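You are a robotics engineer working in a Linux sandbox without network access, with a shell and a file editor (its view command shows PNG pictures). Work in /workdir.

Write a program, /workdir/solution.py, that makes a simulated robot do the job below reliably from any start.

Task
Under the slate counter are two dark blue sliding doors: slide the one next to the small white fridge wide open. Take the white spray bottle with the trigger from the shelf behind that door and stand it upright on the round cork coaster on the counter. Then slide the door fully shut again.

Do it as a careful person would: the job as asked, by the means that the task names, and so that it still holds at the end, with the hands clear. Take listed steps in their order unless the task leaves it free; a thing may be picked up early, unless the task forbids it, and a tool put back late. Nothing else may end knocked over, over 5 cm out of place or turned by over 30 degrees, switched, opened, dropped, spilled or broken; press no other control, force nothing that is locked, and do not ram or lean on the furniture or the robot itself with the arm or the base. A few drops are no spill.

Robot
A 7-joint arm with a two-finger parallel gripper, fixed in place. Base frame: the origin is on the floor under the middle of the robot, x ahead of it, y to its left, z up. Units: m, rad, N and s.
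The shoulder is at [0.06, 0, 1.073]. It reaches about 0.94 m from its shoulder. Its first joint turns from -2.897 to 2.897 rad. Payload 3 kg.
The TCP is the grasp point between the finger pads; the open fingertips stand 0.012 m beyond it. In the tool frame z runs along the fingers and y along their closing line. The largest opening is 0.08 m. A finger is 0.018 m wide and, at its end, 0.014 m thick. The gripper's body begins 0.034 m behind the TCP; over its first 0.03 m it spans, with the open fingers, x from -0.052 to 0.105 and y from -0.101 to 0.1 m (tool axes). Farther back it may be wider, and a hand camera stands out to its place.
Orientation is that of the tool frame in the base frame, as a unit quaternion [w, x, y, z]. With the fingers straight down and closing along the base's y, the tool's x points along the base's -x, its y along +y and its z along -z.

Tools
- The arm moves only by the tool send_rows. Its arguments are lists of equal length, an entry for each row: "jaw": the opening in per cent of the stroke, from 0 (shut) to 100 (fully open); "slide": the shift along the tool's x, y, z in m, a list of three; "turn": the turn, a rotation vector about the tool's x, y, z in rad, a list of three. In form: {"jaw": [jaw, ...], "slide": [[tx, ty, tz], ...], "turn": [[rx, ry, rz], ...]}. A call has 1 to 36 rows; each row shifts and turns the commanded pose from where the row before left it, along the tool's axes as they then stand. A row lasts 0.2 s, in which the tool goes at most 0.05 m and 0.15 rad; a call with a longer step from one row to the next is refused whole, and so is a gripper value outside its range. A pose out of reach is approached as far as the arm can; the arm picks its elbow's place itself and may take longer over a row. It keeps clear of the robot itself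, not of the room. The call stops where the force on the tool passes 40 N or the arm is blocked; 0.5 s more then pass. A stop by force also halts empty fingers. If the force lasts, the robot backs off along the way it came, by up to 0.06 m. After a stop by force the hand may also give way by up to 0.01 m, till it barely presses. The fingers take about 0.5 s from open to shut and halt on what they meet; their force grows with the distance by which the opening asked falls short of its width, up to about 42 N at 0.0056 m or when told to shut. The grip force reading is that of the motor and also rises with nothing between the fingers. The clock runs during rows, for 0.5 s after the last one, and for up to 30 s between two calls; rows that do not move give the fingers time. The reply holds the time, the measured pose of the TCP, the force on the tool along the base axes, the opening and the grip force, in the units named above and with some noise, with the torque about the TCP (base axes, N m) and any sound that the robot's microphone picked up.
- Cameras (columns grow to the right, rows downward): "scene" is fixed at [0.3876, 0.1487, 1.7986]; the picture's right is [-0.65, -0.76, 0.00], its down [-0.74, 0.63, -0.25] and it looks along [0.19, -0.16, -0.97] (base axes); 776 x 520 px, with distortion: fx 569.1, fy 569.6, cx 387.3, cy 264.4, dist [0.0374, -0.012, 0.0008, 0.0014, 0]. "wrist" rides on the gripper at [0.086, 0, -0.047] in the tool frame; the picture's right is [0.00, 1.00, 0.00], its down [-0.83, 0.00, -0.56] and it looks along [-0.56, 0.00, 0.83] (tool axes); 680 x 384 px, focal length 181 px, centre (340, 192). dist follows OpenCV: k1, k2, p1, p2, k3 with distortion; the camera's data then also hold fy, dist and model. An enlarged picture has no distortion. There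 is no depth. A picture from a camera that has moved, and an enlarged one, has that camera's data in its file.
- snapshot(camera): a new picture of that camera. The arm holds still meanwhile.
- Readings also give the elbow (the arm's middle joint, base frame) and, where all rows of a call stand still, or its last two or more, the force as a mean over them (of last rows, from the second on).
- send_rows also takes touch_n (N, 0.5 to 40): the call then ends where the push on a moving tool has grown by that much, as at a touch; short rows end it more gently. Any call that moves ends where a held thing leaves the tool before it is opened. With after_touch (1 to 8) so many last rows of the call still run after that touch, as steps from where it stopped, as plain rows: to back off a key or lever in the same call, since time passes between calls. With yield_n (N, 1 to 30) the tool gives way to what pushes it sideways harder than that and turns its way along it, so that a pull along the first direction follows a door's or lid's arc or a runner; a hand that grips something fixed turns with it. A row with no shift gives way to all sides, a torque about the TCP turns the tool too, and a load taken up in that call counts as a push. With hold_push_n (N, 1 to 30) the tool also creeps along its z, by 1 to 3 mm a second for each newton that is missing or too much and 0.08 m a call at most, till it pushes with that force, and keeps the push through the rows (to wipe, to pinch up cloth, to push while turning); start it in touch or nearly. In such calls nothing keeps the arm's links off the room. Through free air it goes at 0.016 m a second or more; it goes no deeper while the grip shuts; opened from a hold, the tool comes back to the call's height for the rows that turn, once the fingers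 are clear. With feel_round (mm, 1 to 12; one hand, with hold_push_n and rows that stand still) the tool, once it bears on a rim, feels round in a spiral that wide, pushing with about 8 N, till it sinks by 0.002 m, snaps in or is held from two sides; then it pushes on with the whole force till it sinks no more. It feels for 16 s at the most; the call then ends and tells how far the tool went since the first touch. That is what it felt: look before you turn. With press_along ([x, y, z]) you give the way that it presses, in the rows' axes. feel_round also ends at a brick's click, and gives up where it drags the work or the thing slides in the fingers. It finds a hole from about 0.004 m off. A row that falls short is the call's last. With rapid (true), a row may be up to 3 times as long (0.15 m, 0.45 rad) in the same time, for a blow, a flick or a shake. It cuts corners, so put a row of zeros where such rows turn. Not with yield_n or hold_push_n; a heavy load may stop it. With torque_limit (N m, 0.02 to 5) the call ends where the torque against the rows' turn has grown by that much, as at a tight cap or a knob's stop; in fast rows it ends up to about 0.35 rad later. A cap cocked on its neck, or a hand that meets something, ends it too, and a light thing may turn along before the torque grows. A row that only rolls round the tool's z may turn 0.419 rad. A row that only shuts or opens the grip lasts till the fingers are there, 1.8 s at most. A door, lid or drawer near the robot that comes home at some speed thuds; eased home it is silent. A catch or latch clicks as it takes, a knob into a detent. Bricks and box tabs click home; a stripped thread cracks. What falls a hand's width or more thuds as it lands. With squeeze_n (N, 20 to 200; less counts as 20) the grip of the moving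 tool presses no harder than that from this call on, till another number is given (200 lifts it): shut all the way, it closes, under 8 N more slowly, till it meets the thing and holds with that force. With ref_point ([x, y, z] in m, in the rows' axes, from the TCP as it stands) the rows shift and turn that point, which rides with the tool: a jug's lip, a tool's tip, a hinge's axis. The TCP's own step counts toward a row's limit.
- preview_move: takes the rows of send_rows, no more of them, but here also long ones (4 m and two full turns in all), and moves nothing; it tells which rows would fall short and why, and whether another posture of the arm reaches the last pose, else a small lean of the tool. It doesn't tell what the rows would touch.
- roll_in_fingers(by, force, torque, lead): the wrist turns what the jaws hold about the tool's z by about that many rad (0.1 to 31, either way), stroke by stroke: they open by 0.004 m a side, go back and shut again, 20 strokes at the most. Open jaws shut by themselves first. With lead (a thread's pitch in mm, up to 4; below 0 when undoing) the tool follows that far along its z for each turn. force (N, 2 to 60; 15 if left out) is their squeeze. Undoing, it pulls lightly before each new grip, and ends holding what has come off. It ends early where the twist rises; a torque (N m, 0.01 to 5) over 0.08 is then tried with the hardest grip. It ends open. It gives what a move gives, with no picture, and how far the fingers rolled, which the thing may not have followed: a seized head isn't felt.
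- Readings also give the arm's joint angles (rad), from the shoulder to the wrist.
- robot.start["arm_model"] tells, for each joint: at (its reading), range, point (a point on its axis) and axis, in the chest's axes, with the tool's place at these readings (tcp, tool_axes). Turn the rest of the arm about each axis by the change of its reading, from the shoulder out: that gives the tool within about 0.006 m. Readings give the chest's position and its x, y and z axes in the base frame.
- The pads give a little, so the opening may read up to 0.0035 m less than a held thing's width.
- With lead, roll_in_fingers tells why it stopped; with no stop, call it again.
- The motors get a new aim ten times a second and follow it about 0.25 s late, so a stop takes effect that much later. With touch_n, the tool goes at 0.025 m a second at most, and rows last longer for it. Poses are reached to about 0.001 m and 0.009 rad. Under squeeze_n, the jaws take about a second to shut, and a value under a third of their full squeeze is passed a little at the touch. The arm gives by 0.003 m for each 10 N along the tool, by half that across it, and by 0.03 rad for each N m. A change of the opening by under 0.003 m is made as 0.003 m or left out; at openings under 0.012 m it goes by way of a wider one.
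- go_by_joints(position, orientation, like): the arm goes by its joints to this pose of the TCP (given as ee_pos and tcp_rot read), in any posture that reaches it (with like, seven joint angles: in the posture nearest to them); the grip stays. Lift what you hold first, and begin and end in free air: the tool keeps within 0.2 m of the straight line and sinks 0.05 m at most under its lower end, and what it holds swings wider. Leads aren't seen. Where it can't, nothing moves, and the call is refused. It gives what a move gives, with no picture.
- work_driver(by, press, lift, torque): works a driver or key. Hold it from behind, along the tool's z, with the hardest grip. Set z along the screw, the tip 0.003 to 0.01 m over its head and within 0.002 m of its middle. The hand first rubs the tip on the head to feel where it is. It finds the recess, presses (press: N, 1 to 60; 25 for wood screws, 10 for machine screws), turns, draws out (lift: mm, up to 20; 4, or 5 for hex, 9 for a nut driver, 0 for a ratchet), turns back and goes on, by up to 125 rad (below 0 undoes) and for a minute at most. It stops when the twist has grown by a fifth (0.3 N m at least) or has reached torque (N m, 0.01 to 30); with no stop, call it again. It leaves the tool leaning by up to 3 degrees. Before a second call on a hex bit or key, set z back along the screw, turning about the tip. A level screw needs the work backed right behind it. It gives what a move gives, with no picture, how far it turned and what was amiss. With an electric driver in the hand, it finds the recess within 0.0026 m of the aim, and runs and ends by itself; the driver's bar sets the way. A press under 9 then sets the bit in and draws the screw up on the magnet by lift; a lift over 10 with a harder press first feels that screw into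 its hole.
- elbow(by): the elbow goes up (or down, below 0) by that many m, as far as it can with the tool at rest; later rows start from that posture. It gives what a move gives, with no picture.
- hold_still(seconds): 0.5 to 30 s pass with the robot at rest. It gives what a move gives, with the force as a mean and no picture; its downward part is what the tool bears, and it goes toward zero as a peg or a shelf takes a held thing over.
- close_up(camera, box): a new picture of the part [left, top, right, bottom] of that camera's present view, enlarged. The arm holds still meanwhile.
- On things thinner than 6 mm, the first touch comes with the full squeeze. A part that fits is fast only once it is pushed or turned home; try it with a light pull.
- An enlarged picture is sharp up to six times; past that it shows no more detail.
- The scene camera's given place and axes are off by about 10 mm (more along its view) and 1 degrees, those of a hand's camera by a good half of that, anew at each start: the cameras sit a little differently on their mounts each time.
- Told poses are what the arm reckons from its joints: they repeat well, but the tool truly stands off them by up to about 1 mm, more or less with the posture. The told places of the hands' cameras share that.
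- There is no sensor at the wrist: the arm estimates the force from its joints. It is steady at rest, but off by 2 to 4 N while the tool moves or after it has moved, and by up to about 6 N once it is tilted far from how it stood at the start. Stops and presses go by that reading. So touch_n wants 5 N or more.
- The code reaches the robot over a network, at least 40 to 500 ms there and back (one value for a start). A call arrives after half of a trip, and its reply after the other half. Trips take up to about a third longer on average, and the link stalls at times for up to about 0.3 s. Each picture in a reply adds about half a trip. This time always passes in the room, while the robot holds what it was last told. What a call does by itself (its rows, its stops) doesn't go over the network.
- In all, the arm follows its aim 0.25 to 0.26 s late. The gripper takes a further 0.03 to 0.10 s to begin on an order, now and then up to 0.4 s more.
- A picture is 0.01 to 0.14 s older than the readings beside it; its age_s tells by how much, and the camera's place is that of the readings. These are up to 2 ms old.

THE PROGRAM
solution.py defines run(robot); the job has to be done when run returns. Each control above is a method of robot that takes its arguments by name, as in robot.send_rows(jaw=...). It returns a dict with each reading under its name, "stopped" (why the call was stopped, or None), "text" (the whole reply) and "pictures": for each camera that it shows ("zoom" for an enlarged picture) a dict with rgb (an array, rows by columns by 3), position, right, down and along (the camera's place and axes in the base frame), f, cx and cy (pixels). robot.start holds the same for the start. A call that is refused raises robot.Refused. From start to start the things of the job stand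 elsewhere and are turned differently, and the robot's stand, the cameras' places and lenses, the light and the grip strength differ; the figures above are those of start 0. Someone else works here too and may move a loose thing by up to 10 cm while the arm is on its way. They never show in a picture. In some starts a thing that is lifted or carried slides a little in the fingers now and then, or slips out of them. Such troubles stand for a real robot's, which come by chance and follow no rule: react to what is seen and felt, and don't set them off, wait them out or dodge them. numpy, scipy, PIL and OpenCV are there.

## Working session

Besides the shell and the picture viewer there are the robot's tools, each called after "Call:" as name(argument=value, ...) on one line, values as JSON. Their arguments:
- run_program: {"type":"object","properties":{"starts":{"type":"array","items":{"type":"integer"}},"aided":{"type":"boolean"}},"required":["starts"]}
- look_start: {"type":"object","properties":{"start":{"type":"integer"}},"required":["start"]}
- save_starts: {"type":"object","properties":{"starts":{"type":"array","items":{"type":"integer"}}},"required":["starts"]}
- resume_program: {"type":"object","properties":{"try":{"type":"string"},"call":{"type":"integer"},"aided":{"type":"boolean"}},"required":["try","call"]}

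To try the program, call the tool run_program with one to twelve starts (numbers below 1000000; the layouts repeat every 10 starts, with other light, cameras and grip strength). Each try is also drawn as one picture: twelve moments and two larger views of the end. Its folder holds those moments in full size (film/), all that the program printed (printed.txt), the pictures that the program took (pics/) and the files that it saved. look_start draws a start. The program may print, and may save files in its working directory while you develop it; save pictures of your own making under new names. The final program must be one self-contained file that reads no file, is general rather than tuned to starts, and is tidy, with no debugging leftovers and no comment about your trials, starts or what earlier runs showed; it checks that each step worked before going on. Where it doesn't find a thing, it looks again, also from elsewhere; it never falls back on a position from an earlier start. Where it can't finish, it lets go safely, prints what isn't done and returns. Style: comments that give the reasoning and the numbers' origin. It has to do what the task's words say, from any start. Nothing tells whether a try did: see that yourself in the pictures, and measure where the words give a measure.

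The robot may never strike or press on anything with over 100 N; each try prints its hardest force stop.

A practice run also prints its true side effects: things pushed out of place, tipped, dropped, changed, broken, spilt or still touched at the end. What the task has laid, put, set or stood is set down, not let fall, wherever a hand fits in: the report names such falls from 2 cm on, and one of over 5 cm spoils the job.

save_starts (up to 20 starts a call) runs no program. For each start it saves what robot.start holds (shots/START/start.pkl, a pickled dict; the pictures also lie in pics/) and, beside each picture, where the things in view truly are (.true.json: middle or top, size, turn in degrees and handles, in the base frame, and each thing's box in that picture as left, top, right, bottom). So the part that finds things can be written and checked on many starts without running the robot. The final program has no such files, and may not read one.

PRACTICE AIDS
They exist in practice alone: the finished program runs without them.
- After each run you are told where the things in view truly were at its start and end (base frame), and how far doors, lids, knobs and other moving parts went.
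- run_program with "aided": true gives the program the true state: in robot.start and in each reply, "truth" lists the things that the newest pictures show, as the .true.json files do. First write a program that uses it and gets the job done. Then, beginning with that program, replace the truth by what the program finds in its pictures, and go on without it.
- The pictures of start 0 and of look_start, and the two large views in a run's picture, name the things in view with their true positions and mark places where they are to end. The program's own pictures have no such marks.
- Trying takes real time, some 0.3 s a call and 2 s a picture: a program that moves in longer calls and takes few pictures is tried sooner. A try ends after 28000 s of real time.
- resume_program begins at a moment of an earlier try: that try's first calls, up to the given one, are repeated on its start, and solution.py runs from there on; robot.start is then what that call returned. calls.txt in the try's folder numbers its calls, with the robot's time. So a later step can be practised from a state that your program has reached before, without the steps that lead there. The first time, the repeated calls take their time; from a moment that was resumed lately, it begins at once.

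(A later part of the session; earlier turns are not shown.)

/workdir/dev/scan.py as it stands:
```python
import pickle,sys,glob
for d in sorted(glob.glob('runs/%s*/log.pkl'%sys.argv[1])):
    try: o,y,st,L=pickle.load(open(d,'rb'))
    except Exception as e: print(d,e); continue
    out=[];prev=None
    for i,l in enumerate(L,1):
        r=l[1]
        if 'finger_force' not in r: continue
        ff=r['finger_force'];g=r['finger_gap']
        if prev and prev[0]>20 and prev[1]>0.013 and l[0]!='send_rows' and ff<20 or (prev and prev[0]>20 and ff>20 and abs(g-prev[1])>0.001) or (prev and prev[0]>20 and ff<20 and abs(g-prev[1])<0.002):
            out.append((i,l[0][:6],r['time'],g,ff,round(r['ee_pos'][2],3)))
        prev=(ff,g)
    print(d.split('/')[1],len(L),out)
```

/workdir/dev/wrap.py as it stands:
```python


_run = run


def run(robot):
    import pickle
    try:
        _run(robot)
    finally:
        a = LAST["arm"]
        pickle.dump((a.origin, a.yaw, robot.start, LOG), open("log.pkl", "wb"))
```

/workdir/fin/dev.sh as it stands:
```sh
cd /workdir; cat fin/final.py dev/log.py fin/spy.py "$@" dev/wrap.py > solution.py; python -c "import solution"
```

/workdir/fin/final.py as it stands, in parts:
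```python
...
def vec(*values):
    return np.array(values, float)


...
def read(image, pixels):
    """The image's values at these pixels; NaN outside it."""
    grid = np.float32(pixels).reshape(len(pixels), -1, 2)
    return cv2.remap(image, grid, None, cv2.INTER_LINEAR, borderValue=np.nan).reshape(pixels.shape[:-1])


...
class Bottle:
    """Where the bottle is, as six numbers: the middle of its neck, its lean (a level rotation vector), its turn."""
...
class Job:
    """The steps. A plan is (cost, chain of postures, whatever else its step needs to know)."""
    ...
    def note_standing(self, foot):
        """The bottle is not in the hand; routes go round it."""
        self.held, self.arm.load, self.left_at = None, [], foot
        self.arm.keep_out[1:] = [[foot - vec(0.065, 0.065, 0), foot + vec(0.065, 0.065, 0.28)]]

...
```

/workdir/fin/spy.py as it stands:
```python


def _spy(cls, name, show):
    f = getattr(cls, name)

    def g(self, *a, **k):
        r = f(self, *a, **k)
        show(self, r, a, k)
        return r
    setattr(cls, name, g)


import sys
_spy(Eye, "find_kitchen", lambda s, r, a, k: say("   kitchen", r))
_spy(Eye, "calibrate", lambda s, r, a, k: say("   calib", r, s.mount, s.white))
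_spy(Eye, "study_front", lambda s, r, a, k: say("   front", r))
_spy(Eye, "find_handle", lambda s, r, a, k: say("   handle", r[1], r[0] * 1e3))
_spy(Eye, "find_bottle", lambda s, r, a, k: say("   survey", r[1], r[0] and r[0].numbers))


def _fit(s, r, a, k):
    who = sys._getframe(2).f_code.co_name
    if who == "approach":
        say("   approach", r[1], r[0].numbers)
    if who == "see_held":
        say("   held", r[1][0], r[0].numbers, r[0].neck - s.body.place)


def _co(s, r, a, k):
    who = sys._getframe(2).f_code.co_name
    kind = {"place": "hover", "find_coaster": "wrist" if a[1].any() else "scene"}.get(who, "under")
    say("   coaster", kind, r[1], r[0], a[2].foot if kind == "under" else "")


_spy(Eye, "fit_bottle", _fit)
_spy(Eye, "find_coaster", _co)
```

Call:
run_program(starts=[300,311,322,333,344,355,366,377,388,399,415,428])

```text
start 300: the program ran to its end; ended at 231 s after 146 calls; force stops 0; side effects: none; picture: runs/040_start300/film.png
truly, at the start (base frame, m): shelf cupboard sliding door middle [0.659, 0.07, 0.441], slid to 0.0 (shut 0.0, open 0.54); cork coaster middle [0.733, 0.03, 0.913], turned 102.0 degrees
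truly, at the end (base frame, m): shelf cupboard sliding door middle [0.659, 0.07, 0.441], slid to 0.0 (shut 0.0, open 0.54); desengordurante bottle middle [0.743, 0.032, 1.051], turned -107.0 degrees; cork coaster middle [0.733, 0.03, 0.913], turned 102.0 degrees; small fridge door middle [0.655, -0.556, 0.451], turned to 0.0 degrees (shut 0.0, open 112.0)
truly, parts that move: shelf cupboard sliding door slides from 0 (shut) to 540 (open) mm: 0 at the start, 0 to 540 on the way, 0 at the end; small fridge door turns from 0 (shut) to 112 (open) degrees: 0 at the start, 0 to 0 on the way, 0 at the end; sink cupboard sliding door slides from 0 (shut) to 540 (open) mm: 0 at the start, 0 to 0 on the way, 0 at the end; desengordurante bottle trigger turns from 0 (shut) to 20 (open) degrees: -0 at the start, -0 to -0 on the way, -0 at the end
Done: the bottle stands on the coaster and the door is shut.

start 311: the program ran to its end; ended at 275 s after 168 calls; force stops 0; side effects: none; picture: runs/040_start311/film.png
truly, at the start (base frame, m): shelf cupboard sliding door middle [0.487, 0.303, 0.441], slid to 0.0 (shut 0.0, open 0.54); cork coaster middle [0.623, 0.392, 0.913], turned 115.0 degrees; lid middle [0.495, 0.665, 1.143], turned -65.0 degrees; dish soap bottle middle [0.495, 0.665, 1.029], turned -65.0 degrees; salt crock lid middle [0.7, 0.587, 1.025], turned -135.0 degrees
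truly, at the end (base frame, m): shelf cupboard sliding door middle [0.487, 0.303, 0.441], slid to -0.0 (shut 0.0, open 0.54); desengordurante bottle middle [0.626, 0.399, 1.051], turned -65.0 degrees; cork coaster middle [0.623, 0.392, 0.913], turned 115.0 degrees; small fridge door middle [0.927, -0.142, 0.451], turned to 0.0 degrees (shut 0.0, open 112.0)
truly, parts that move: shelf cupboard sliding door slides from 0 (shut) to 540 (open) mm: 0 at the start, 0 to 540 on the way, -0 at the end; small fridge door turns from 0 (shut) to 112 (open) degrees: 0 at the start, 0 to 0 on the way, 0 at the end; sink cupboard sliding door slides from 0 (shut) to 540 (open) mm: 0 at the start, 0 to 0 on the way, 0 at the end; desengordurante bottle trigger turns from 0 (shut) to 20 (open) degrees: -0 at the start, -0 to -0 on the way, -0 at the end
Done: the bottle stands on the coaster and the door is shut.

start 322: the program ran to its end; ended at 197 s after 118 calls; force stops 0; side effects: none; picture: runs/040_start322/film.png
truly, at the start (base frame, m): shelf cupboard sliding door middle [0.657, -0.133, 0.441], slid to 0.0 (shut 0.0, open 0.54); cork coaster middle [0.767, -0.264, 0.913], turned -152.0 degrees
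truly, at the end (base frame, m): shelf cupboard sliding door middle [0.657, -0.133, 0.441], slid to -0.0 (shut 0.0, open 0.54); desengordurante bottle middle [0.771, -0.266, 1.051], turned -130.0 degrees; cork coaster middle [0.766, -0.264, 0.913], turned -152.0 degrees
truly, parts that move: shelf cupboard sliding door slides from 0 (shut) to 540 (open) mm: 0 at the start, 0 to 540 on the way, -0 at the end; small fridge door turns from 0 (shut) to 112 (open) degrees: 0 at the start, 0 to 0 on the way, 0 at the end; sink cupboard sliding door slides from 0 (shut) to 540 (open) mm: 0 at the start, 0 to 0 on the way, 0 at the end; desengordurante bottle trigger turns from 0 (shut) to 20 (open) degrees: -0 at the start, -0 to -0 on the way, -0 at the end
Done: the bottle stands on the coaster and the door is shut.

start 333: the program ran to its end; ended at 276 s after 172 calls; force stops 0; side effects: none; picture: runs/040_start333/film.png
truly, at the start (base frame, m): shelf cupboard sliding door middle [0.708, -0.08, 0.441], slid to 0.0 (shut 0.0, open 0.54); cork coaster middle [0.85, -0.11, 0.913], turned -1.0 degrees
truly, at the end (base frame, m): shelf cupboard sliding door middle [0.708, -0.08, 0.441], slid to -0.0 (shut 0.0, open 0.54); desengordurante bottle middle [0.86, -0.108, 1.051], turned -129.0 degrees; cork coaster middle [0.85, -0.11, 0.913], turned -1.0 degrees; small fridge door middle [0.705, -0.706, 0.451], turned to 0.0 degrees (shut 0.0, open 112.0)
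truly, parts that move: shelf cupboard sliding door slides from 0 (shut) to 540 (open) mm: 0 at the start, 0 to 540 on the way, -0 at the end; small fridge door turns from 0 (shut) to 112 (open) degrees: 0 at the start, 0 to 0 on the way, 0 at the end; sink cupboard sliding door slides from 0 (shut) to 540 (open) mm: 0 at the start, 0 to 0 on the way, 0 at the end; desengordurante bottle trigger turns from 0 (shut) to 20 (open) degrees: -0 at the start, -0 to -0 on the way, -0 at the end
Done: the bottle stands on the coaster and the door is shut.

start 344: the program ran to its end; ended at 216 s after 128 calls; force stops 0; side effects: none; picture: runs/040_start344/film.png
truly, at the start (base frame, m): shelf cupboard sliding door middle [0.659, 0.07, 0.441], slid to 0.0 (shut 0.0, open 0.54); cork coaster middle [0.774, 0.034, 0.913], turned 170.0 degrees
truly, at the end (base frame, m): shelf cupboard sliding door middle [0.659, 0.07, 0.441], slid to 0.0 (shut 0.0, open 0.54); desengordurante bottle middle [0.786, 0.039, 1.051], turned -105.0 degrees; cork coaster middle [0.774, 0.034, 0.913], turned 170.0 degrees; small fridge door middle [0.655, -0.556, 0.451], turned to 0.0 degrees (shut 0.0, open 112.0)
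truly, parts that move: shelf cupboard sliding door slides from 0 (shut) to 540 (open) mm: 0 at the start, 0 to 540 on the way, 0 at the end; small fridge door turns from 0 (shut) to 112 (open) degrees: 0 at the start, 0 to 0 on the way, 0 at the end; sink cupboard sliding door slides from 0 (shut) to 540 (open) mm: 0 at the start, 0 to 0 on the way, 0 at the end; desengordurante bottle trigger turns from 0 (shut) to 20 (open) degrees: -0 at the start, -0 to -0 on the way, -0 at the end
Done: the bottle stands on the coaster and the door is shut.

start 355: the program ran to its end; ended at 293 s after 161 calls; force stops 0; side effects: none; picture: runs/040_start355/film.png
truly, at the start (base frame, m): shelf cupboard sliding door middle [0.708, 0.02, 0.441], slid to 0.0 (shut 0.0, open 0.54); cork coaster middle [0.777, 0.018, 0.913], turned 123.0 degrees
truly, at the end (base frame, m): shelf cupboard sliding door middle [0.708, 0.02, 0.441], slid to -0.0 (shut 0.0, open 0.54); desengordurante bottle middle [0.779, 0.019, 1.051], turned -129.0 degrees; cork coaster middle [0.777, 0.018, 0.913], turned 123.0 degrees
truly, parts that move: shelf cupboard sliding door slides from 0 (shut) to 540 (open) mm: 0 at the start, 0 to 540 on the way, -0 at the end; small fridge door turns from 0 (shut) to 112 (open) degrees: 0 at the start, 0 to 0 on the way, 0 at the end; sink cupboard sliding door slides from 0 (shut) to 540 (open) mm: 0 at the start, 0 to 0 on the way, 0 at the end; desengordurante bottle trigger turns from 0 (shut) to 20 (open) degrees: -0 at the start, -0 to -0 on the way, -0 at the end
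Done: the bottle stands on the coaster and the door is shut.

start 366: the program ran to its end; ended at 243 s after 153 calls; force stops 0; side effects: none; picture: runs/040_start366/film.png
truly, at the start (base frame, m): shelf cupboard sliding door middle [0.381, 0.551, 0.441], slid to 0.0 (shut 0.0, open 0.54); cork coaster middle [0.472, 0.641, 0.913], turned 113.0 degrees
truly, at the end (base frame, m): shelf cupboard sliding door middle [0.381, 0.551, 0.441], slid to -0.0 (shut 0.0, open 0.54); desengordurante bottle middle [0.473, 0.652, 1.051], turned -56.0 degrees; cork coaster middle [0.472, 0.64, 0.913], turned 113.0 degrees; small fridge door middle [0.821, 0.106, 0.451], turned to 0.0 degrees (shut 0.0, open 112.0)
truly, parts that move: shelf cupboard sliding door slides from 0 (shut) to 540 (open) mm: 0 at the start, 0 to 540 on the way, -0 at the end; small fridge door turns from 0 (shut) to 112 (open) degrees: 0 at the start, 0 to 0 on the way, 0 at the end; sink cupboard sliding door slides from 0 (shut) to 540 (open) mm: 0 at the start, 0 to 0 on the way, 0 at the end; desengordurante bottle trigger turns from 0 (shut) to 20 (open) degrees: -0 at the start, -0 to -0 on the way, -0 at the end
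Done: the bottle stands on the coaster and the door is shut.

start 377: the program ran to its end; ended at 193 s after 123 calls; force stops 0; side effects: none; picture: runs/040_start377/film.png
truly, at the start (base frame, m): shelf cupboard sliding door middle [0.658, 0.07, 0.441], slid to 0.0 (shut 0.0, open 0.54); cork coaster middle [0.81, 0.033, 0.913], turned 4.0 degrees
truly, at the end (base frame, m): shelf cupboard sliding door middle [0.658, 0.07, 0.441], slid to 0.0 (shut 0.0, open 0.54); desengordurante bottle middle [0.817, 0.042, 1.051], turned -91.0 degrees; cork coaster middle [0.81, 0.033, 0.913], turned 4.0 degrees; small fridge door middle [0.655, -0.556, 0.451], turned to 0.0 degrees (shut 0.0, open 112.0)
truly, parts that move: shelf cupboard sliding door slides from 0 (shut) to 540 (open) mm: 0 at the start, 0 to 540 on the way, 0 at the end; small fridge door turns from 0 (shut) to 112 (open) degrees: 0 at the start, 0 to 0 on the way, 0 at the end; sink cupboard sliding door slides from 0 (shut) to 540 (open) mm: 0 at the start, 0 to 0 on the way, 0 at the end; desengordurante bottle trigger turns from 0 (shut) to 20 (open) degrees: -0 at the start, -0 to -0 on the way, -0 at the end
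Done: the bottle stands on the coaster and the door is shut.

start 388: the program ran to its end; ended at 247 s after 144 calls; force stops 0; side effects: none; picture: runs/040_start388/film.png
truly, at the start (base frame, m): shelf cupboard sliding door middle [0.416, 0.444, 0.441], slid to 0.0 (shut 0.0, open 0.54); cork coaster middle [0.557, 0.539, 0.913], turned 98.0 degrees
truly, at the end (base frame, m): shelf cupboard sliding door middle [0.416, 0.444, 0.441], slid to -0.0 (shut 0.0, open 0.54); desengordurante bottle middle [0.564, 0.546, 1.051], turned -80.0 degrees; cork coaster middle [0.557, 0.539, 0.913], turned 98.0 degrees; small fridge door middle [0.856, 0.0, 0.451], turned to 0.0 degrees (shut 0.0, open 112.0)
truly, parts that move: shelf cupboard sliding door slides from 0 (shut) to 540 (open) mm: 0 at the start, 0 to 540 on the way, -0 at the end; small fridge door turns from 0 (shut) to 112 (open) degrees: 0 at the start, 0 to 0 on the way, 0 at the end; sink cupboard sliding door slides from 0 (shut) to 540 (open) mm: 0 at the start, 0 to 0 on the way, 0 at the end; desengordurante bottle trigger turns from 0 (shut) to 20 (open) degrees: -0 at the start, -0 to -0 on the way, -0 at the end
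Done: the bottle stands on the coaster and the door is shut.

start 399: the program ran to its end; ended at 198 s after 129 calls; force stops 0; side effects: none; picture: runs/040_start399/film.png
truly, at the start (base frame, m): shelf cupboard sliding door middle [0.658, 0.02, 0.441], slid to 0.0 (shut 0.0, open 0.54); cork coaster middle [0.829, -0.01, 0.913], turned -53.0 degrees
truly, at the end (base frame, m): shelf cupboard sliding door middle [0.658, 0.02, 0.441], slid to -0.0 (shut 0.0, open 0.54); desengordurante bottle middle [0.833, -0.006, 1.051], turned -110.0 degrees; cork coaster middle [0.829, -0.01, 0.913], turned -53.0 degrees
truly, parts that move: shelf cupboard sliding door slides from 0 (shut) to 540 (open) mm: 0 at the start, 0 to 540 on the way, -0 at the end; small fridge door turns from 0 (shut) to 112 (open) degrees: 0 at the start, 0 to 0 on the way, 0 at the end; sink cupboard sliding door slides from 0 (shut) to 540 (open) mm: 0 at the start, 0 to 0 on the way, 0 at the end; desengordurante bottle trigger turns from 0 (shut) to 20 (open) degrees: -0 at the start, -0 to -0 on the way, -0 at the end; sink tap lever turns from 0 (shut) to 70 (open) degrees: 0 at the start, 0 to 0 on the way, 0 at the end
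Done: the bottle stands on the coaster and the door is shut.

start 415: the program ran to its end; ended at 263 s after 155 calls; force stops 0; side effects: none; picture: runs/040_start415/film.png
truly, at the start (base frame, m): shelf cupboard sliding door middle [0.708, 0.02, 0.441], slid to 0.0 (shut 0.0, open 0.54); cork coaster middle [0.777, 0.018, 0.913], turned 123.0 degrees
truly, at the end (base frame, m): shelf cupboard sliding door middle [0.708, 0.02, 0.441], slid to -0.0 (shut 0.0, open 0.54); desengordurante bottle middle [0.783, 0.016, 1.051], turned -143.0 degrees; cork coaster middle [0.777, 0.018, 0.913], turned 123.0 degrees
truly, parts that move: shelf cupboard sliding door slides from 0 (shut) to 540 (open) mm: 0 at the start, 0 to 540 on the way, -0 at the end; small fridge door turns from 0 (shut) to 112 (open) degrees: 0 at the start, 0 to 0 on the way, 0 at the end; sink cupboard sliding door slides from 0 (shut) to 540 (open) mm: 0 at the start, 0 to 0 on the way, 0 at the end; desengordurante bottle trigger turns from 0 (shut) to 20 (open) degrees: -0 at the start, -0 to -0 on the way, -0 at the end
Done: the bottle stands on the coaster and the door is shut.

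start 428: the program ran to its end; ended at 221 s after 143 calls; force stops 0; side effects: none; picture: runs/040_start428/film.png
truly, at the start (base frame, m): shelf cupboard sliding door middle [0.416, 0.444, 0.441], slid to 0.0 (shut 0.0, open 0.54); cork coaster middle [0.557, 0.539, 0.913], turned 98.0 degrees
truly, at the end (base frame, m): shelf cupboard sliding door middle [0.416, 0.444, 0.441], slid to -0.0 (shut 0.0, open 0.54); desengordurante bottle middle [0.56, 0.548, 1.051], turned -79.0 degrees; cork coaster middle [0.557, 0.539, 0.913], turned 98.0 degrees; small fridge door middle [0.856, 0.0, 0.451], turned to 0.0 degrees (shut 0.0, open 112.0)
truly, parts that move: shelf cupboard sliding door slides from 0 (shut) to 540 (open) mm: 0 at the start, 0 to 540 on the way, -0 at the end; small fridge door turns from 0 (shut) to 112 (open) degrees: 0 at the start, 0 to 0 on the way, 0 at the end; sink cupboard sliding door slides from 0 (shut) to 540 (open) mm: 0 at the start, 0 to 0 on the way, 0 at the end; desengordurante bottle trigger turns from 0 (shut) to 20 (open) degrees: -0 at the start, -0 to -0 on the way, -0 at the end
Done: the bottle stands on the coaster and the door is shut.
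```

```bash
cd /workdir; python dev/scan.py 040; cat > dev/summ.py <<'E'
import re,glob,sys
for d in sorted(glob.glob('runs/%s_*'%sys.argv[1])):
    T=open(d+'/trace.txt').read().split('\n')
    offs=[float(m.group(1)) for l in T for m in [re.search(r'off (\d\.\d+)',l)] if m]
    cl=[(float(m.group(1)),l.split()[0]) for l in T for m in [re.search(r'cl (-?\d\.\d+)',l)] if m]
    F=[]
    for l in T:
        m=re.search(r' F \[([^\]]*)\]',l)
        if m: F.append((round(sum(float(x)**2 for x in m.group(1).split())**.5,1),l.split()[0]))
    held=[l for l in T if 'held' in l and l.startswith('   held')]
    print(d,'off',max(offs),'cl',sorted(cl)[0],'F',sorted(F)[-1], 'REF',sum('REFUSED' in l for l in T),'snd',[l.split()[0] for l in T if 'sound' in l or 'hear' in l], held[-1][held[-1].rfind('['):] if held else '', 'minq',min(float(l.split()[1]) for l in held) if held else '')
E
python dev/summ.py 040; cat runs/040_*/printed.txt | sort | uniq -c
```

```text
040_start300 146 []
040_start311 168 []
040_start322 118 []
040_start333 172 []
040_start344 128 []
040_start355 161 [(58, 'go_by_', 100.8, 0.0161, 44.1, 0.701), (59, 'go_by_', 102.0, 0.0182, 43.4, 0.703), (60, 'go_by_', 103.9, 0.0164, 43.8, 0.704)]
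040_start366 153 []
040_start377 123 []
040_start388 144 []
040_start399 128 []
040_start415 155 [(55, 'go_by_', 91.2, 0.0171, 21.6, 0.704)]
040_start428 143 [(65, 'send_r', 92.6, 0.03, 0.1, 0.641)]
runs/040_start300 off 0.1 cl (0.015, '54') F (9.5, '133') REF 0 snd ['140'] [ 0.0016 -0.0034 -0.0063] minq 0.94
runs/040_start311 off 0.13 cl (0.008, '60') F (11.8, '160') REF 0 snd [] [ 0.0018 -0.0014  0.0003] minq 0.84
runs/040_start322 off 0.25 cl (0.017, '51') F (10.2, '64') REF 0 snd [] [ 0.0019 -0.0008 -0.    ] minq 0.78
runs/040_start333 off 0.43 cl (0.01, '50') F (12.2, '86') REF 0 snd [] [-0.0011 -0.0023 -0.0012] minq 0.83
runs/040_start344 off 0.13 cl (0.012, '52') F (11.9, '20') REF 0 snd ['122'] [-0.0001 -0.0038 -0.005 ] minq 0.67
runs/040_start355 off 0.06 cl (0.012, '60') F (16.5, '58') REF 0 snd ['155'] [ 0.0018 -0.0022 -0.0103] minq 0.84
runs/040_start366 off 0.19 cl (0.013, '70') F (13.3, '86') REF 0 snd [] [ 0.0002 -0.0018 -0.0011] minq 0.84
runs/040_start377 off 0.12 cl (0.01, '50') F (10.9, '78') REF 0 snd ['117'] [ 0.003  -0.0035 -0.006 ] minq 0.95
runs/040_start388 off 0.05 cl (0.013, '64') F (11.8, '93') REF 0 snd [] [ 0.0007 -0.     -0.    ] minq 0.9
runs/040_start399 off 0.12 cl (0.019, '53') F (13.3, '76') REF 1 snd ['122'] [ 0.0001 -0.0013 -0.0004] minq 0.78
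runs/040_start415 off 0.09 cl (0.011, '57') F (12.2, '90') REF 0 snd ['149'] [ 0.0015 -0.0001 -0.0003] minq 0.87
runs/040_start428 off 0.07 cl (0.015, '65') F (11.1, '79') REF 0 snd [] [-0.0002 -0.001  -0.0102] minq 0.79
     12 Done: the bottle stands on the coaster and the door is shut.
```

View /workdir/runs/040_start344/film.png

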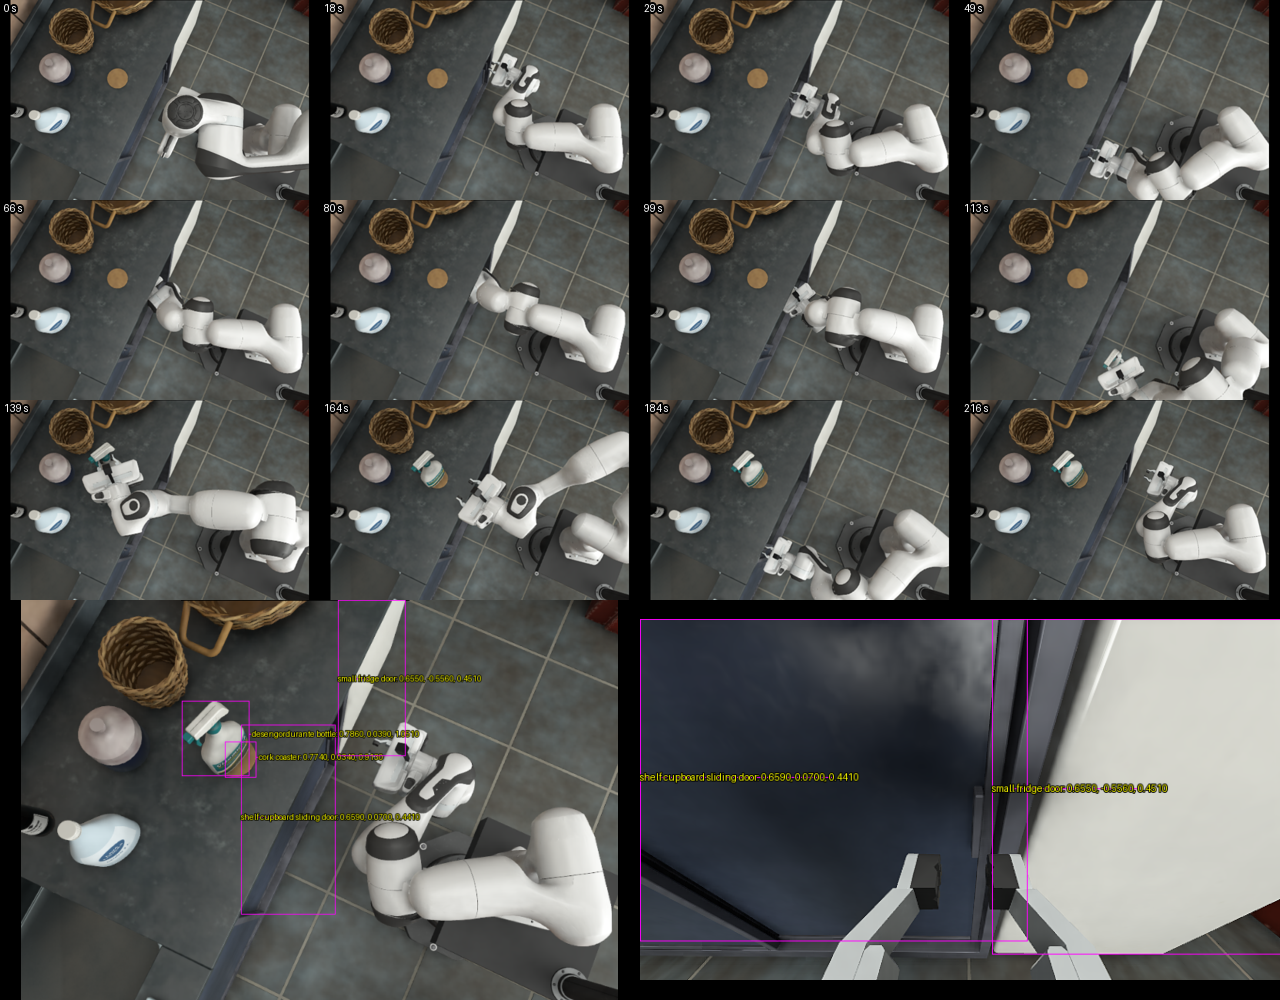

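```bash
cd /workdir; grep -B3 -A5 "^65 " runs/040_start428/trace.txt | cut -c1-220; echo; grep -B3 -A8 "^58 " runs/040_start355/trace.txt | cut -c1-200; for s in 300 344 377 311 322; do echo == $s; tail -16 runs/040_start$s/trace.txt | sed 's/ q \[.*sl / /' | cut -c1-250; done; grep REFUSED runs/040_start399/trace.txt
```

```text
62 send_ro 87.7 [0.1844 0.1217 0.6286] F [-2.   1.7  2.9] gap 0.0461 ff 0.1 q [ 0.09  1.56  0.6   1.4   2.69  1.13 -0.45] cl 0.029 sl 0.17 {'touch_n': 8}  
63 send_ro 89.8 [0.2192 0.1157 0.6302] F [-2.3  2.2  4.1] gap 0.0461 ff 0.1 q [ 0.17  1.61  0.6   1.21  2.7   1.02 -0.42] cl 0.017 sl 0.11 {'touch_n': 8}  
64 send_ro 91.4 [0.2192 0.1157 0.6304] F [-2.3  1.6  4. ] gap 0.0302 ff 21.2 q [ 0.17  1.61  0.6   1.21  2.7   1.02 -0.42] cl 0.017 sl 0.11 {}  
65 send_ro 92.6 [0.219  0.1152 0.6414] F [-1.9  1.5 -6. ] gap 0.0300 ff 0.1 q [ 0.15  1.58  0.61  1.25  2.7   1.03 -0.43] cl 0.015 sl 0.14 {}  
66 snapshot
   held 0.79 [ 0.2244  0.1187  0.6287  0.0449 -0.0311  0.0127] [ 0.0053  0.0036 -0.0127]
67 send_ro 94.6 [0.2021 0.1185 0.6503] F [-1.3  2.4 -4.6] gap 0.0291 ff 19.2 q [ 0.1   1.53  0.62  1.38  2.7   1.08 -0.45] cl 0.019 sl 0.17 {}  
68 send_ro 96.0 [0.1854 0.1201 0.6567] F [-1.8  2.3 -5.9] gap 0.0291 ff 19.6 q [ 0.06  1.49  0.62  1.48  2.69  1.12 -0.47] cl 0.025 sl 0.17 {}  
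69 send_ro 97.6 [0.1619 0.1256 0.6602] F [-0.9  2.9 -4.3] gap 0.0291 ff 19.3 q [ 0.01  1.46  0.62  1.6   2.69  1.18 -0.5 ] cl 0.034 sl 0.18 {}  

55 send_ro 96.0 [0.1692 0.1768 0.696 ] F [-2.5 -0.3 -8.3] gap 0.0320 ff 0.0 q [-0.59  1.58  0.64  1.2   2.66  1.15 -1.99] cl 0.033 sl 0.15 {'touch_n': 8}  
56 send_ro 97.8 [0.1927 0.1722 0.6984] F [-2.2 -0.2 -5.8] gap 0.0320 ff 0.1 q [-0.52  1.63  0.64  1.03  2.66  1.06 -1.95] cl 0.023 sl 0.10 {'touch_n': 8}  
57 send_ro 99.5 [0.1927 0.1724 0.6988] F [-2.2  0.4 -4.3] gap 0.0179 ff 44.2 q [-0.52  1.62  0.64  1.04  2.67  1.05 -1.95] cl 0.022 sl 0.10 {}  
58 go_by_j 100.8 [0.1771 0.1832 0.7013] F [ -1.5  -1.2 -16.4] gap 0.0161 ff 44.1 q [-0.59  1.59  0.68  1.18  2.65  1.11 -2.  ] cl 0.024 sl 0.13 off 0.01  
59 go_by_j 102.0 [0.1525 0.2025 0.7033] F [-2.7 -0.4 -7. ] gap 0.0182 ff 43.4 q [-0.66  1.57  0.71  1.34  2.64  1.19 -2.08] cl 0.035 sl 0.16 off 0.02  
60 go_by_j 103.9 [0.1544 0.2012 0.7042] F [-0.3  0.1 -6.8] gap 0.0164 ff 43.8 q [-0.72  1.56  0.79  1.36  2.67  1.04 -2.16] cl 0.012 sl 0.17 off 0.03  
61 send_ro 105.7 [0.1547 0.2024 0.7037] F [-0.6  1.5 -6. ] gap 0.0164 ff 43.6 q [-0.72  1.57  0.79  1.36  2.67  1.04 -2.16] cl 0.014 sl 0.16 {'touch_n': 5} stopped in row 5: the force on the tool chan
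62 send_ro 107.4 [0.1545 0.2016 0.7053] F [-2.1  1.6 -4.9] gap 0.0320 ff 0.0 q [-0.72  1.56  0.78  1.36  2.66  1.04 -2.16] cl 0.013 sl 0.17 {}  
63 send_ro 108.6 [0.154  0.2018 0.7001] F [-1.9  1.9 -3.1] gap 0.0320 ff 0.0 q [-0.71  1.57  0.78  1.35  2.66  1.04 -2.15] cl 0.017 sl 0.16 {}  
64 send_ro 112.4 [0.1531 0.2462 0.6979] F [-2.1 -0.  -7.1] gap 0.0325 ff 0.0 q [-0.66  1.59  0.8   1.36  2.7   1.09 -2.21] cl 0.021 sl 0.14 {}  
65 go_by_j 114.5 [0.1026 0.2556 0.6972] F [-0.9  0.1 -4.5] gap 0.0325 ff 0.1 q [-0.76  1.53  0.78  1.61  2.69  1.22 -2.26] cl 0.059 sl 0.17 off 0.01  
66 go_by_j 115.8 [0.0543 0.2641 0.6943] F [-1.2 -0.4 -6.4] gap 0.0325 ff 0.2 q [-0.83  1.5   0.76  1.8   2.67  1.34 -2.28] cl 0.104 sl 0.20 off 0.03  
== 300
132 go_by_j 209.4 [-0.0081  0.4045  0.6152] F [-0.8  2.6  1.9] gap 0.0120 ff 25.5 0.45 off 0.01  
133 send_ro 211.0 [-0.0079  0.3392  0.6153] F [-1.6  9.3  0.6] gap 0.0120 ff 26.1 0.35 {}  
134 send_ro 212.6 [-0.0082  0.2684  0.615 ] F [-2.5  8.4  0.4] gap 0.0120 ff 26.3 0.26 {}  
135 send_ro 214.2 [-0.0081  0.198   0.6153] F [0.1 7.9 0.4] gap 0.0120 ff 25.4 0.17 {}  
136 go_by_j 215.1 [-0.0081  0.1979  0.6153] F [0.6 3.5 0.6] gap 0.0120 ff 26.1 0.23 off 0.01  
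137 send_ro 216.7 [-0.0082  0.1304  0.6151] F [-1.7  7.7  1.8] gap 0.0120 ff 25.9 0.16 {}  
138 send_ro 218.2 [-0.0084  0.0606  0.6152] F [-2.5  8.8  1.1] gap 0.0120 ff 26.0 0.09 {}  
139 send_ro 219.6 [-0.0084  0.0154  0.6153] F [-2.2  8.1  3. ] gap 0.0120 ff 26.2 0.06 {}  
140 send_ro 224.1 [-0.0085  0.      0.6151] F [-0.4  2.9  0.8] gap 0.0120 ff 26.1 0.05 {'touch_n': 10} stopped in row 19: the force on the tool changed by as much as was asked; the commanded pose now lies on the row's line, as far along as the tool g
141 send_ro 225.8 [-0.0085  0.      0.6151] F [0.  2.9 0.8] gap 0.0120 ff 26.1 0.05 {'touch_n': 10} stopped in row 5: the force on the tool changed by as much as was asked; the commanded pose now lies on the row's line, as far along as the tool got 
142 go_by_j 226.6 [-0.0085  0.      0.6151] F [0.  2.7 1.1] gap 0.0120 ff 26.2 0.05 off 0.00  
143 send_ro 228.3 [-0.0084  0.0001  0.6151] F [-0.2  2.5  0.8] gap 0.0221 ff 0.1 0.05 {}  
144 send_ro 229.7 [-0.0474  0.001   0.6155] F [-0.2  2.3  1.7] gap 0.0221 ff 0.1 0.06 {}  
145 snapshot
   handle 1.59 0.52
146 go_by_j 231.2 [-0.14    0.0199  0.6602] F [-0.4  2.6  1.6] gap 0.0221 ff 0.0 0.15 off 0.02  
== 344
114 go_by_j 192.8 [-0.0075  0.3427  0.6145] F [-0.7 -0.8  1. ] gap 0.0119 ff 41.0 0.28 off 0.01  
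115 send_ro 194.5 [-0.0074  0.2762  0.6144] F [-1.2  4.   1.9] gap 0.0119 ff 40.8 0.24 {}  
116 send_ro 196.2 [-0.0078  0.2063  0.6147] F [-3.   5.8  0.8] gap 0.0119 ff 41.1 0.18 {}  
117 go_by_j 197.3 [-0.0078  0.2062  0.6147] F [-1.8 -0.4  1.4] gap 0.0119 ff 41.3 0.24 off 0.01  
118 send_ro 199.0 [-0.0076  0.1399  0.6146] F [-4.1  5.   2.9] gap 0.0119 ff 41.2 0.17 {}  
119 go_by_j 200.0 [-0.0076  0.1399  0.6146] F [-1.9 -0.9  3.3] gap 0.0119 ff 40.9 0.21 off 0.02  
120 send_ro 201.7 [-0.0077  0.0736  0.6145] F [-1.1  6.3  1.5] gap 0.0119 ff 40.9 0.14 {}  
121 send_ro 203.2 [-0.0078  0.0149  0.6144] F [-4.1  5.9  4. ] gap 0.0119 ff 41.2 0.07 {}  
122 send_ro 207.9 [-0.0079 -0.0003  0.6145] F [-0.8 -1.   1.8] gap 0.0119 ff 41.6 0.05 {'touch_n': 10} stopped in row 20: the force on the tool changed by as much as was asked; the commanded pose now lies on the row's line, as far along as the tool g
123 send_ro 209.7 [-0.0079 -0.0003  0.6145] F [-1.1 -0.8  2.1] gap 0.0119 ff 41.2 0.05 {'touch_n': 10} stopped in row 5: the force on the tool changed by as much as was asked; the commanded pose now lies on the row's line, as far along as the tool go
124 go_by_j 210.6 [-0.0079 -0.0003  0.6145] F [-0.8 -1.6  1.9] gap 0.0119 ff 41.4 0.04 off 0.02  
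125 send_ro 212.6 [-0.0079 -0.0003  0.6145] F [-1.  -1.5  1.9] gap 0.0220 ff 0.0 0.04 {}  
126 send_ro 214.3 [-0.0481  0.0003  0.6147] F [ 0.9 -2.1  1. ] gap 0.0220 ff 0.1 0.04 {}  
127 snapshot
   handle 1.85 0.17
128 go_by_j 216.2 [-0.1397  0.0204  0.6603] F [-0.2 -1.   0.1] gap 0.0220 ff 0.0 0.15 off 0.02  
== 377
109 send_ro 170.6 [-0.0085  0.474   0.6155] F [ 1.4  6.  -2.3] gap 0.0120 ff 39.7 0.44 {}  
110 send_ro 172.2 [-0.0082  0.4045  0.6153] F [-0.3  7.6 -1.2] gap 0.0120 ff 39.8 0.44 {}  
111 send_ro 173.8 [-0.0086  0.3344  0.615 ] F [-0.5  5.8 -3.1] gap 0.0120 ff 39.8 0.38 {}  
112 send_ro 175.3 [-0.0086  0.2649  0.6153] F [ 1.1  6.1 -1.4] gap 0.0120 ff 39.9 0.29 {}  
113 send_ro 176.9 [-0.0085  0.1943  0.6151] F [-0.2  5.4 -2.3] gap 0.0120 ff 39.7 0.21 {}  
114 send_ro 178.5 [-0.0088  0.1244  0.6151] F [ 1.6  6.  -3.6] gap 0.0120 ff 40.2 0.14 {}  
115 send_ro 180.1 [-0.0086  0.0545  0.6151] F [-2.   6.1 -1.9] gap 0.0120 ff 40.0 0.07 {}  
116 send_ro 181.3 [-0.0087  0.0149  0.615 ] F [ 0.9  5.4 -2.1] gap 0.0120 ff 40.0 0.04 {}  
117 send_ro 186.0 [-0.0089 -0.0009  0.6151] F [ 1.3 -0.5 -1.2] gap 0.0120 ff 39.9 0.03 {'touch_n': 10} stopped in row 20: the force on the tool changed by as much as was asked; the commanded pose now lies on the row's line, as far along as the tool g
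118 send_ro 187.8 [-0.0089 -0.0009  0.6151] F [ 1.6  0.6 -1.2] gap 0.0120 ff 40.3 0.03 {'touch_n': 10} stopped in row 6: the force on the tool changed by as much as was asked; the commanded pose now lies on the row's line, as far along as the tool go
119 go_by_j 188.6 [-0.0089 -0.0009  0.6151] F [ 0.5  0.4 -1. ] gap 0.0120 ff 39.6 0.03 off 0.00  
120 send_ro 190.1 [-0.0091  0.      0.6152] F [-0.1 -0.5 -1.4] gap 0.0221 ff 0.1 0.03 {}  
121 send_ro 191.7 [-0.0479 -0.0006  0.6153] F [-0.7 -1.2 -0.5] gap 0.0221 ff 0.0 0.05 {}  
122 snapshot
   handle 1.33 0.61
123 go_by_j 193.1 [-0.1397  0.0202  0.66  ] F [ 1.1 -0.1 -2.6] gap 0.0221 ff 0.0 0.15 off 0.02  
== 311
154 go_by_j 251.0 [-0.0074  0.4046  0.5598] F [0.2 0.6 2.7] gap 0.0118 ff 33.8 0.16 off 0.06  
155 go_by_j 252.0 [-0.0074  0.4046  0.5598] F [0.2 0.8 3.3] gap 0.0118 ff 33.6 0.16 off 0.06  
156 send_ro 253.7 [-0.0076  0.3386  0.5595] F [0.9 7.6 1.7] gap 0.0118 ff 33.7 0.21 {}  
157 send_ro 255.4 [-0.0076  0.2685  0.5598] F [-0.9  8.4  2.8] gap 0.0118 ff 34.1 0.24 {}  
158 send_ro 257.1 [-0.0074  0.1984  0.5597] F [-1.   8.5  3.8] gap 0.0118 ff 34.0 0.25 {}  
159 send_ro 258.9 [-0.0076  0.1284  0.5598] F [-0.   8.9  4.5] gap 0.0118 ff 33.4 0.25 {}  
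160 send_ro 260.6 [-0.0074  0.0586  0.5598] F [ 2.  11.2  3.2] gap 0.0118 ff 34.0 0.21 {}  
161 send_ro 261.9 [-0.0076  0.0149  0.5598] F [0.9 8.1 4.6] gap 0.0118 ff 33.0 0.18 {}  
162 send_ro 266.5 [-0.0078  0.0002  0.5597] F [4.2 1.3 2.1] gap 0.0118 ff 34.0 0.17 {'touch_n': 10} stopped in row 19: the force on the tool changed by as much as was asked; the commanded pose now lies on the row's line, as far along as the tool got 
163 send_ro 268.4 [-0.0078  0.0002  0.5597] F [4.5 1.3 2.1] gap 0.0118 ff 34.1 0.17 {'touch_n': 10} stopped in row 6: the force on the tool changed by as much as was asked; the commanded pose now lies on the row's line, as far along as the tool got 
164 go_by_j 269.4 [-0.0078  0.0002  0.5597] F [3.2 2.1 2.5] gap 0.0118 ff 33.8 0.17 off 0.06  
165 send_ro 270.9 [-0.0077  0.0003  0.5597] F [2.2 0.4 2. ] gap 0.0218 ff 0.1 0.17 {}  
166 send_ro 272.8 [-0.0478  0.0005  0.5597] F [-0.9 -2.1  3.6] gap 0.0218 ff 0.0 0.20 {}  
167 snapshot
   handle 1.8 -0.26
168 go_by_j 275.0 [-0.1396  0.02    0.6601] F [-0.1 -0.6  3.1] gap 0.0218 ff 0.0 0.57 off 0.02  
== 322
104 go_by_j 170.4 [-0.008   0.4054  0.6153] F [ 1.9 -1.3 -0.1] gap 0.0120 ff 40.0 0.43 off 0.02  
105 send_ro 172.3 [-0.0082  0.3384  0.6152] F [ 2.6  3.9 -1.4] gap 0.0120 ff 39.8 0.49 {}  
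106 go_by_j 173.3 [-0.0082  0.3384  0.6152] F [ 1.1 -1.5 -1.1] gap 0.0120 ff 39.6 0.49 off 0.03  
107 send_ro 175.1 [-0.0081  0.2712  0.6153] F [-0.5  3.3 -1.1] gap 0.0120 ff 39.8 0.53 {}  
108 send_ro 176.9 [-0.0082  0.2014  0.6153] F [0.1 4.7 0. ] gap 0.0120 ff 39.9 0.54 {}  
109 send_ro 178.8 [-0.0081  0.131   0.6152] F [1.9 3.  0. ] gap 0.0120 ff 39.7 0.46 {}  
110 send_ro 180.6 [-0.0084  0.0604  0.6151] F [-0.7  3.  -0.1] gap 0.0120 ff 39.6 0.37 {}  
111 send_ro 182.2 [-0.0083  0.0159  0.6152] F [ 1.4  3.3 -0.1] gap 0.0120 ff 40.3 0.31 {}  
112 send_ro 187.2 [-0.0082 -0.0007  0.6154] F [0.1 0.1 0.1] gap 0.0120 ff 39.8 0.30 {'touch_n': 10} stopped in row 21: the force on the tool changed by as much as was asked; the commanded pose now lies on the row's line, as far along as the tool got 
113 send_ro 189.4 [-0.0082 -0.0007  0.6154] F [ 0.1  0.1 -0.2] gap 0.0120 ff 39.5 0.30 {'touch_n': 10} stopped in row 7: the force on the tool changed by as much as was asked; the commanded pose now lies on the row's line, as far along as the tool go
114 go_by_j 190.6 [-0.0082 -0.0007  0.6154] F [-1.1 -0.2  0.7] gap 0.0120 ff 40.3 0.31 off 0.02  
115 send_ro 192.4 [-0.0082 -0.0007  0.6154] F [-0.1 -1.1 -0.5] gap 0.0220 ff 0.0 0.31 {}  
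116 send_ro 193.9 [-0.0488 -0.0008  0.6157] F [ 1.2 -2.3 -0.7] gap 0.0220 ff 0.0 0.36 {}  
117 snapshot
   handle 1.44 -0.19
118 go_by_j 196.7 [-0.1094  0.0995  0.6603] F [ 1.  -0.8 -0.9] gap 0.0220 ff 0.0 0.56 off 0.03  
REFUSED go_by_joints was refused: it found no way there; nothing moved
```

```bash
cd /workdir; ls dev; cat > dev/inject1.py <<'E'


# Wrong first answers, as if bottle and coaster had been moved after they were seen.
_sv, _fc, _N = Job.survey_shelf, Job.find_coaster, {"s": 0, "c": 0}


def _survey(self):
    bottle, views = _sv(self)
    _N["s"] += 1
    if _N["s"] == 1:
        bottle = Bottle(bottle.numbers + vec(-0.03, 0.06, 0, 0, 0, 0))
        self.note_standing(bottle.foot)
        views = []
    return bottle, views


def _coaster(self):
    c = _fc(self)
    _N["c"] += 1
    return c + {1: vec(0.0, 0.09, 0), 2: vec(0.03, 0.0, 0)}.get(_N["c"], 0)


Job.survey_shelf, Job.find_coaster = _survey, _coaster
E
bash fin/dev.sh dev/inject1.py
```

```text
G.pkl
aid.py
an1.py
an10.py
an11.py
an12.py
an13.py
an14.py
an15.py
an16.py
an17.py
an18.py
an19.py
an2.py
an20.py
an21.py
an22.py
an23.py
an24.py
an25.py
an26.py
an27.py
an28.py
an29.py
an3.py
an30.py
an31.py
an32.py
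an33.py
an34.py
an4.py
an40.py
an5.py
an6.py
an7.py
an8.py
an9.py
arm.py
build.sh
cov.py
cov2.py
creep.py
data.py
door.pkl
ease.py
explore_lib.py
eye0.py
fault.py
glide.py
kin.py
lib2.py
log.py
m.png
m2.png
mkres.py
mont.py
mounts.pkl
off.py
old2_p4.py
old_arm.py
old_p2.py
old_p4.py
p.py
p0_head.py
p1_arm.py
p2_eye.py
p3_body.py
p4_job.py
part_arm.py
part_bot.py
peek.py
peekbase.py
pitch.py
replay.py
resume.py
sc_a.png
sc_b.png
scan.py
state.py
sum.py
summ.py
t1.py
t2.py
t3.py
t4.py
t5.py
vis.py
wr.png
wrap.py
```

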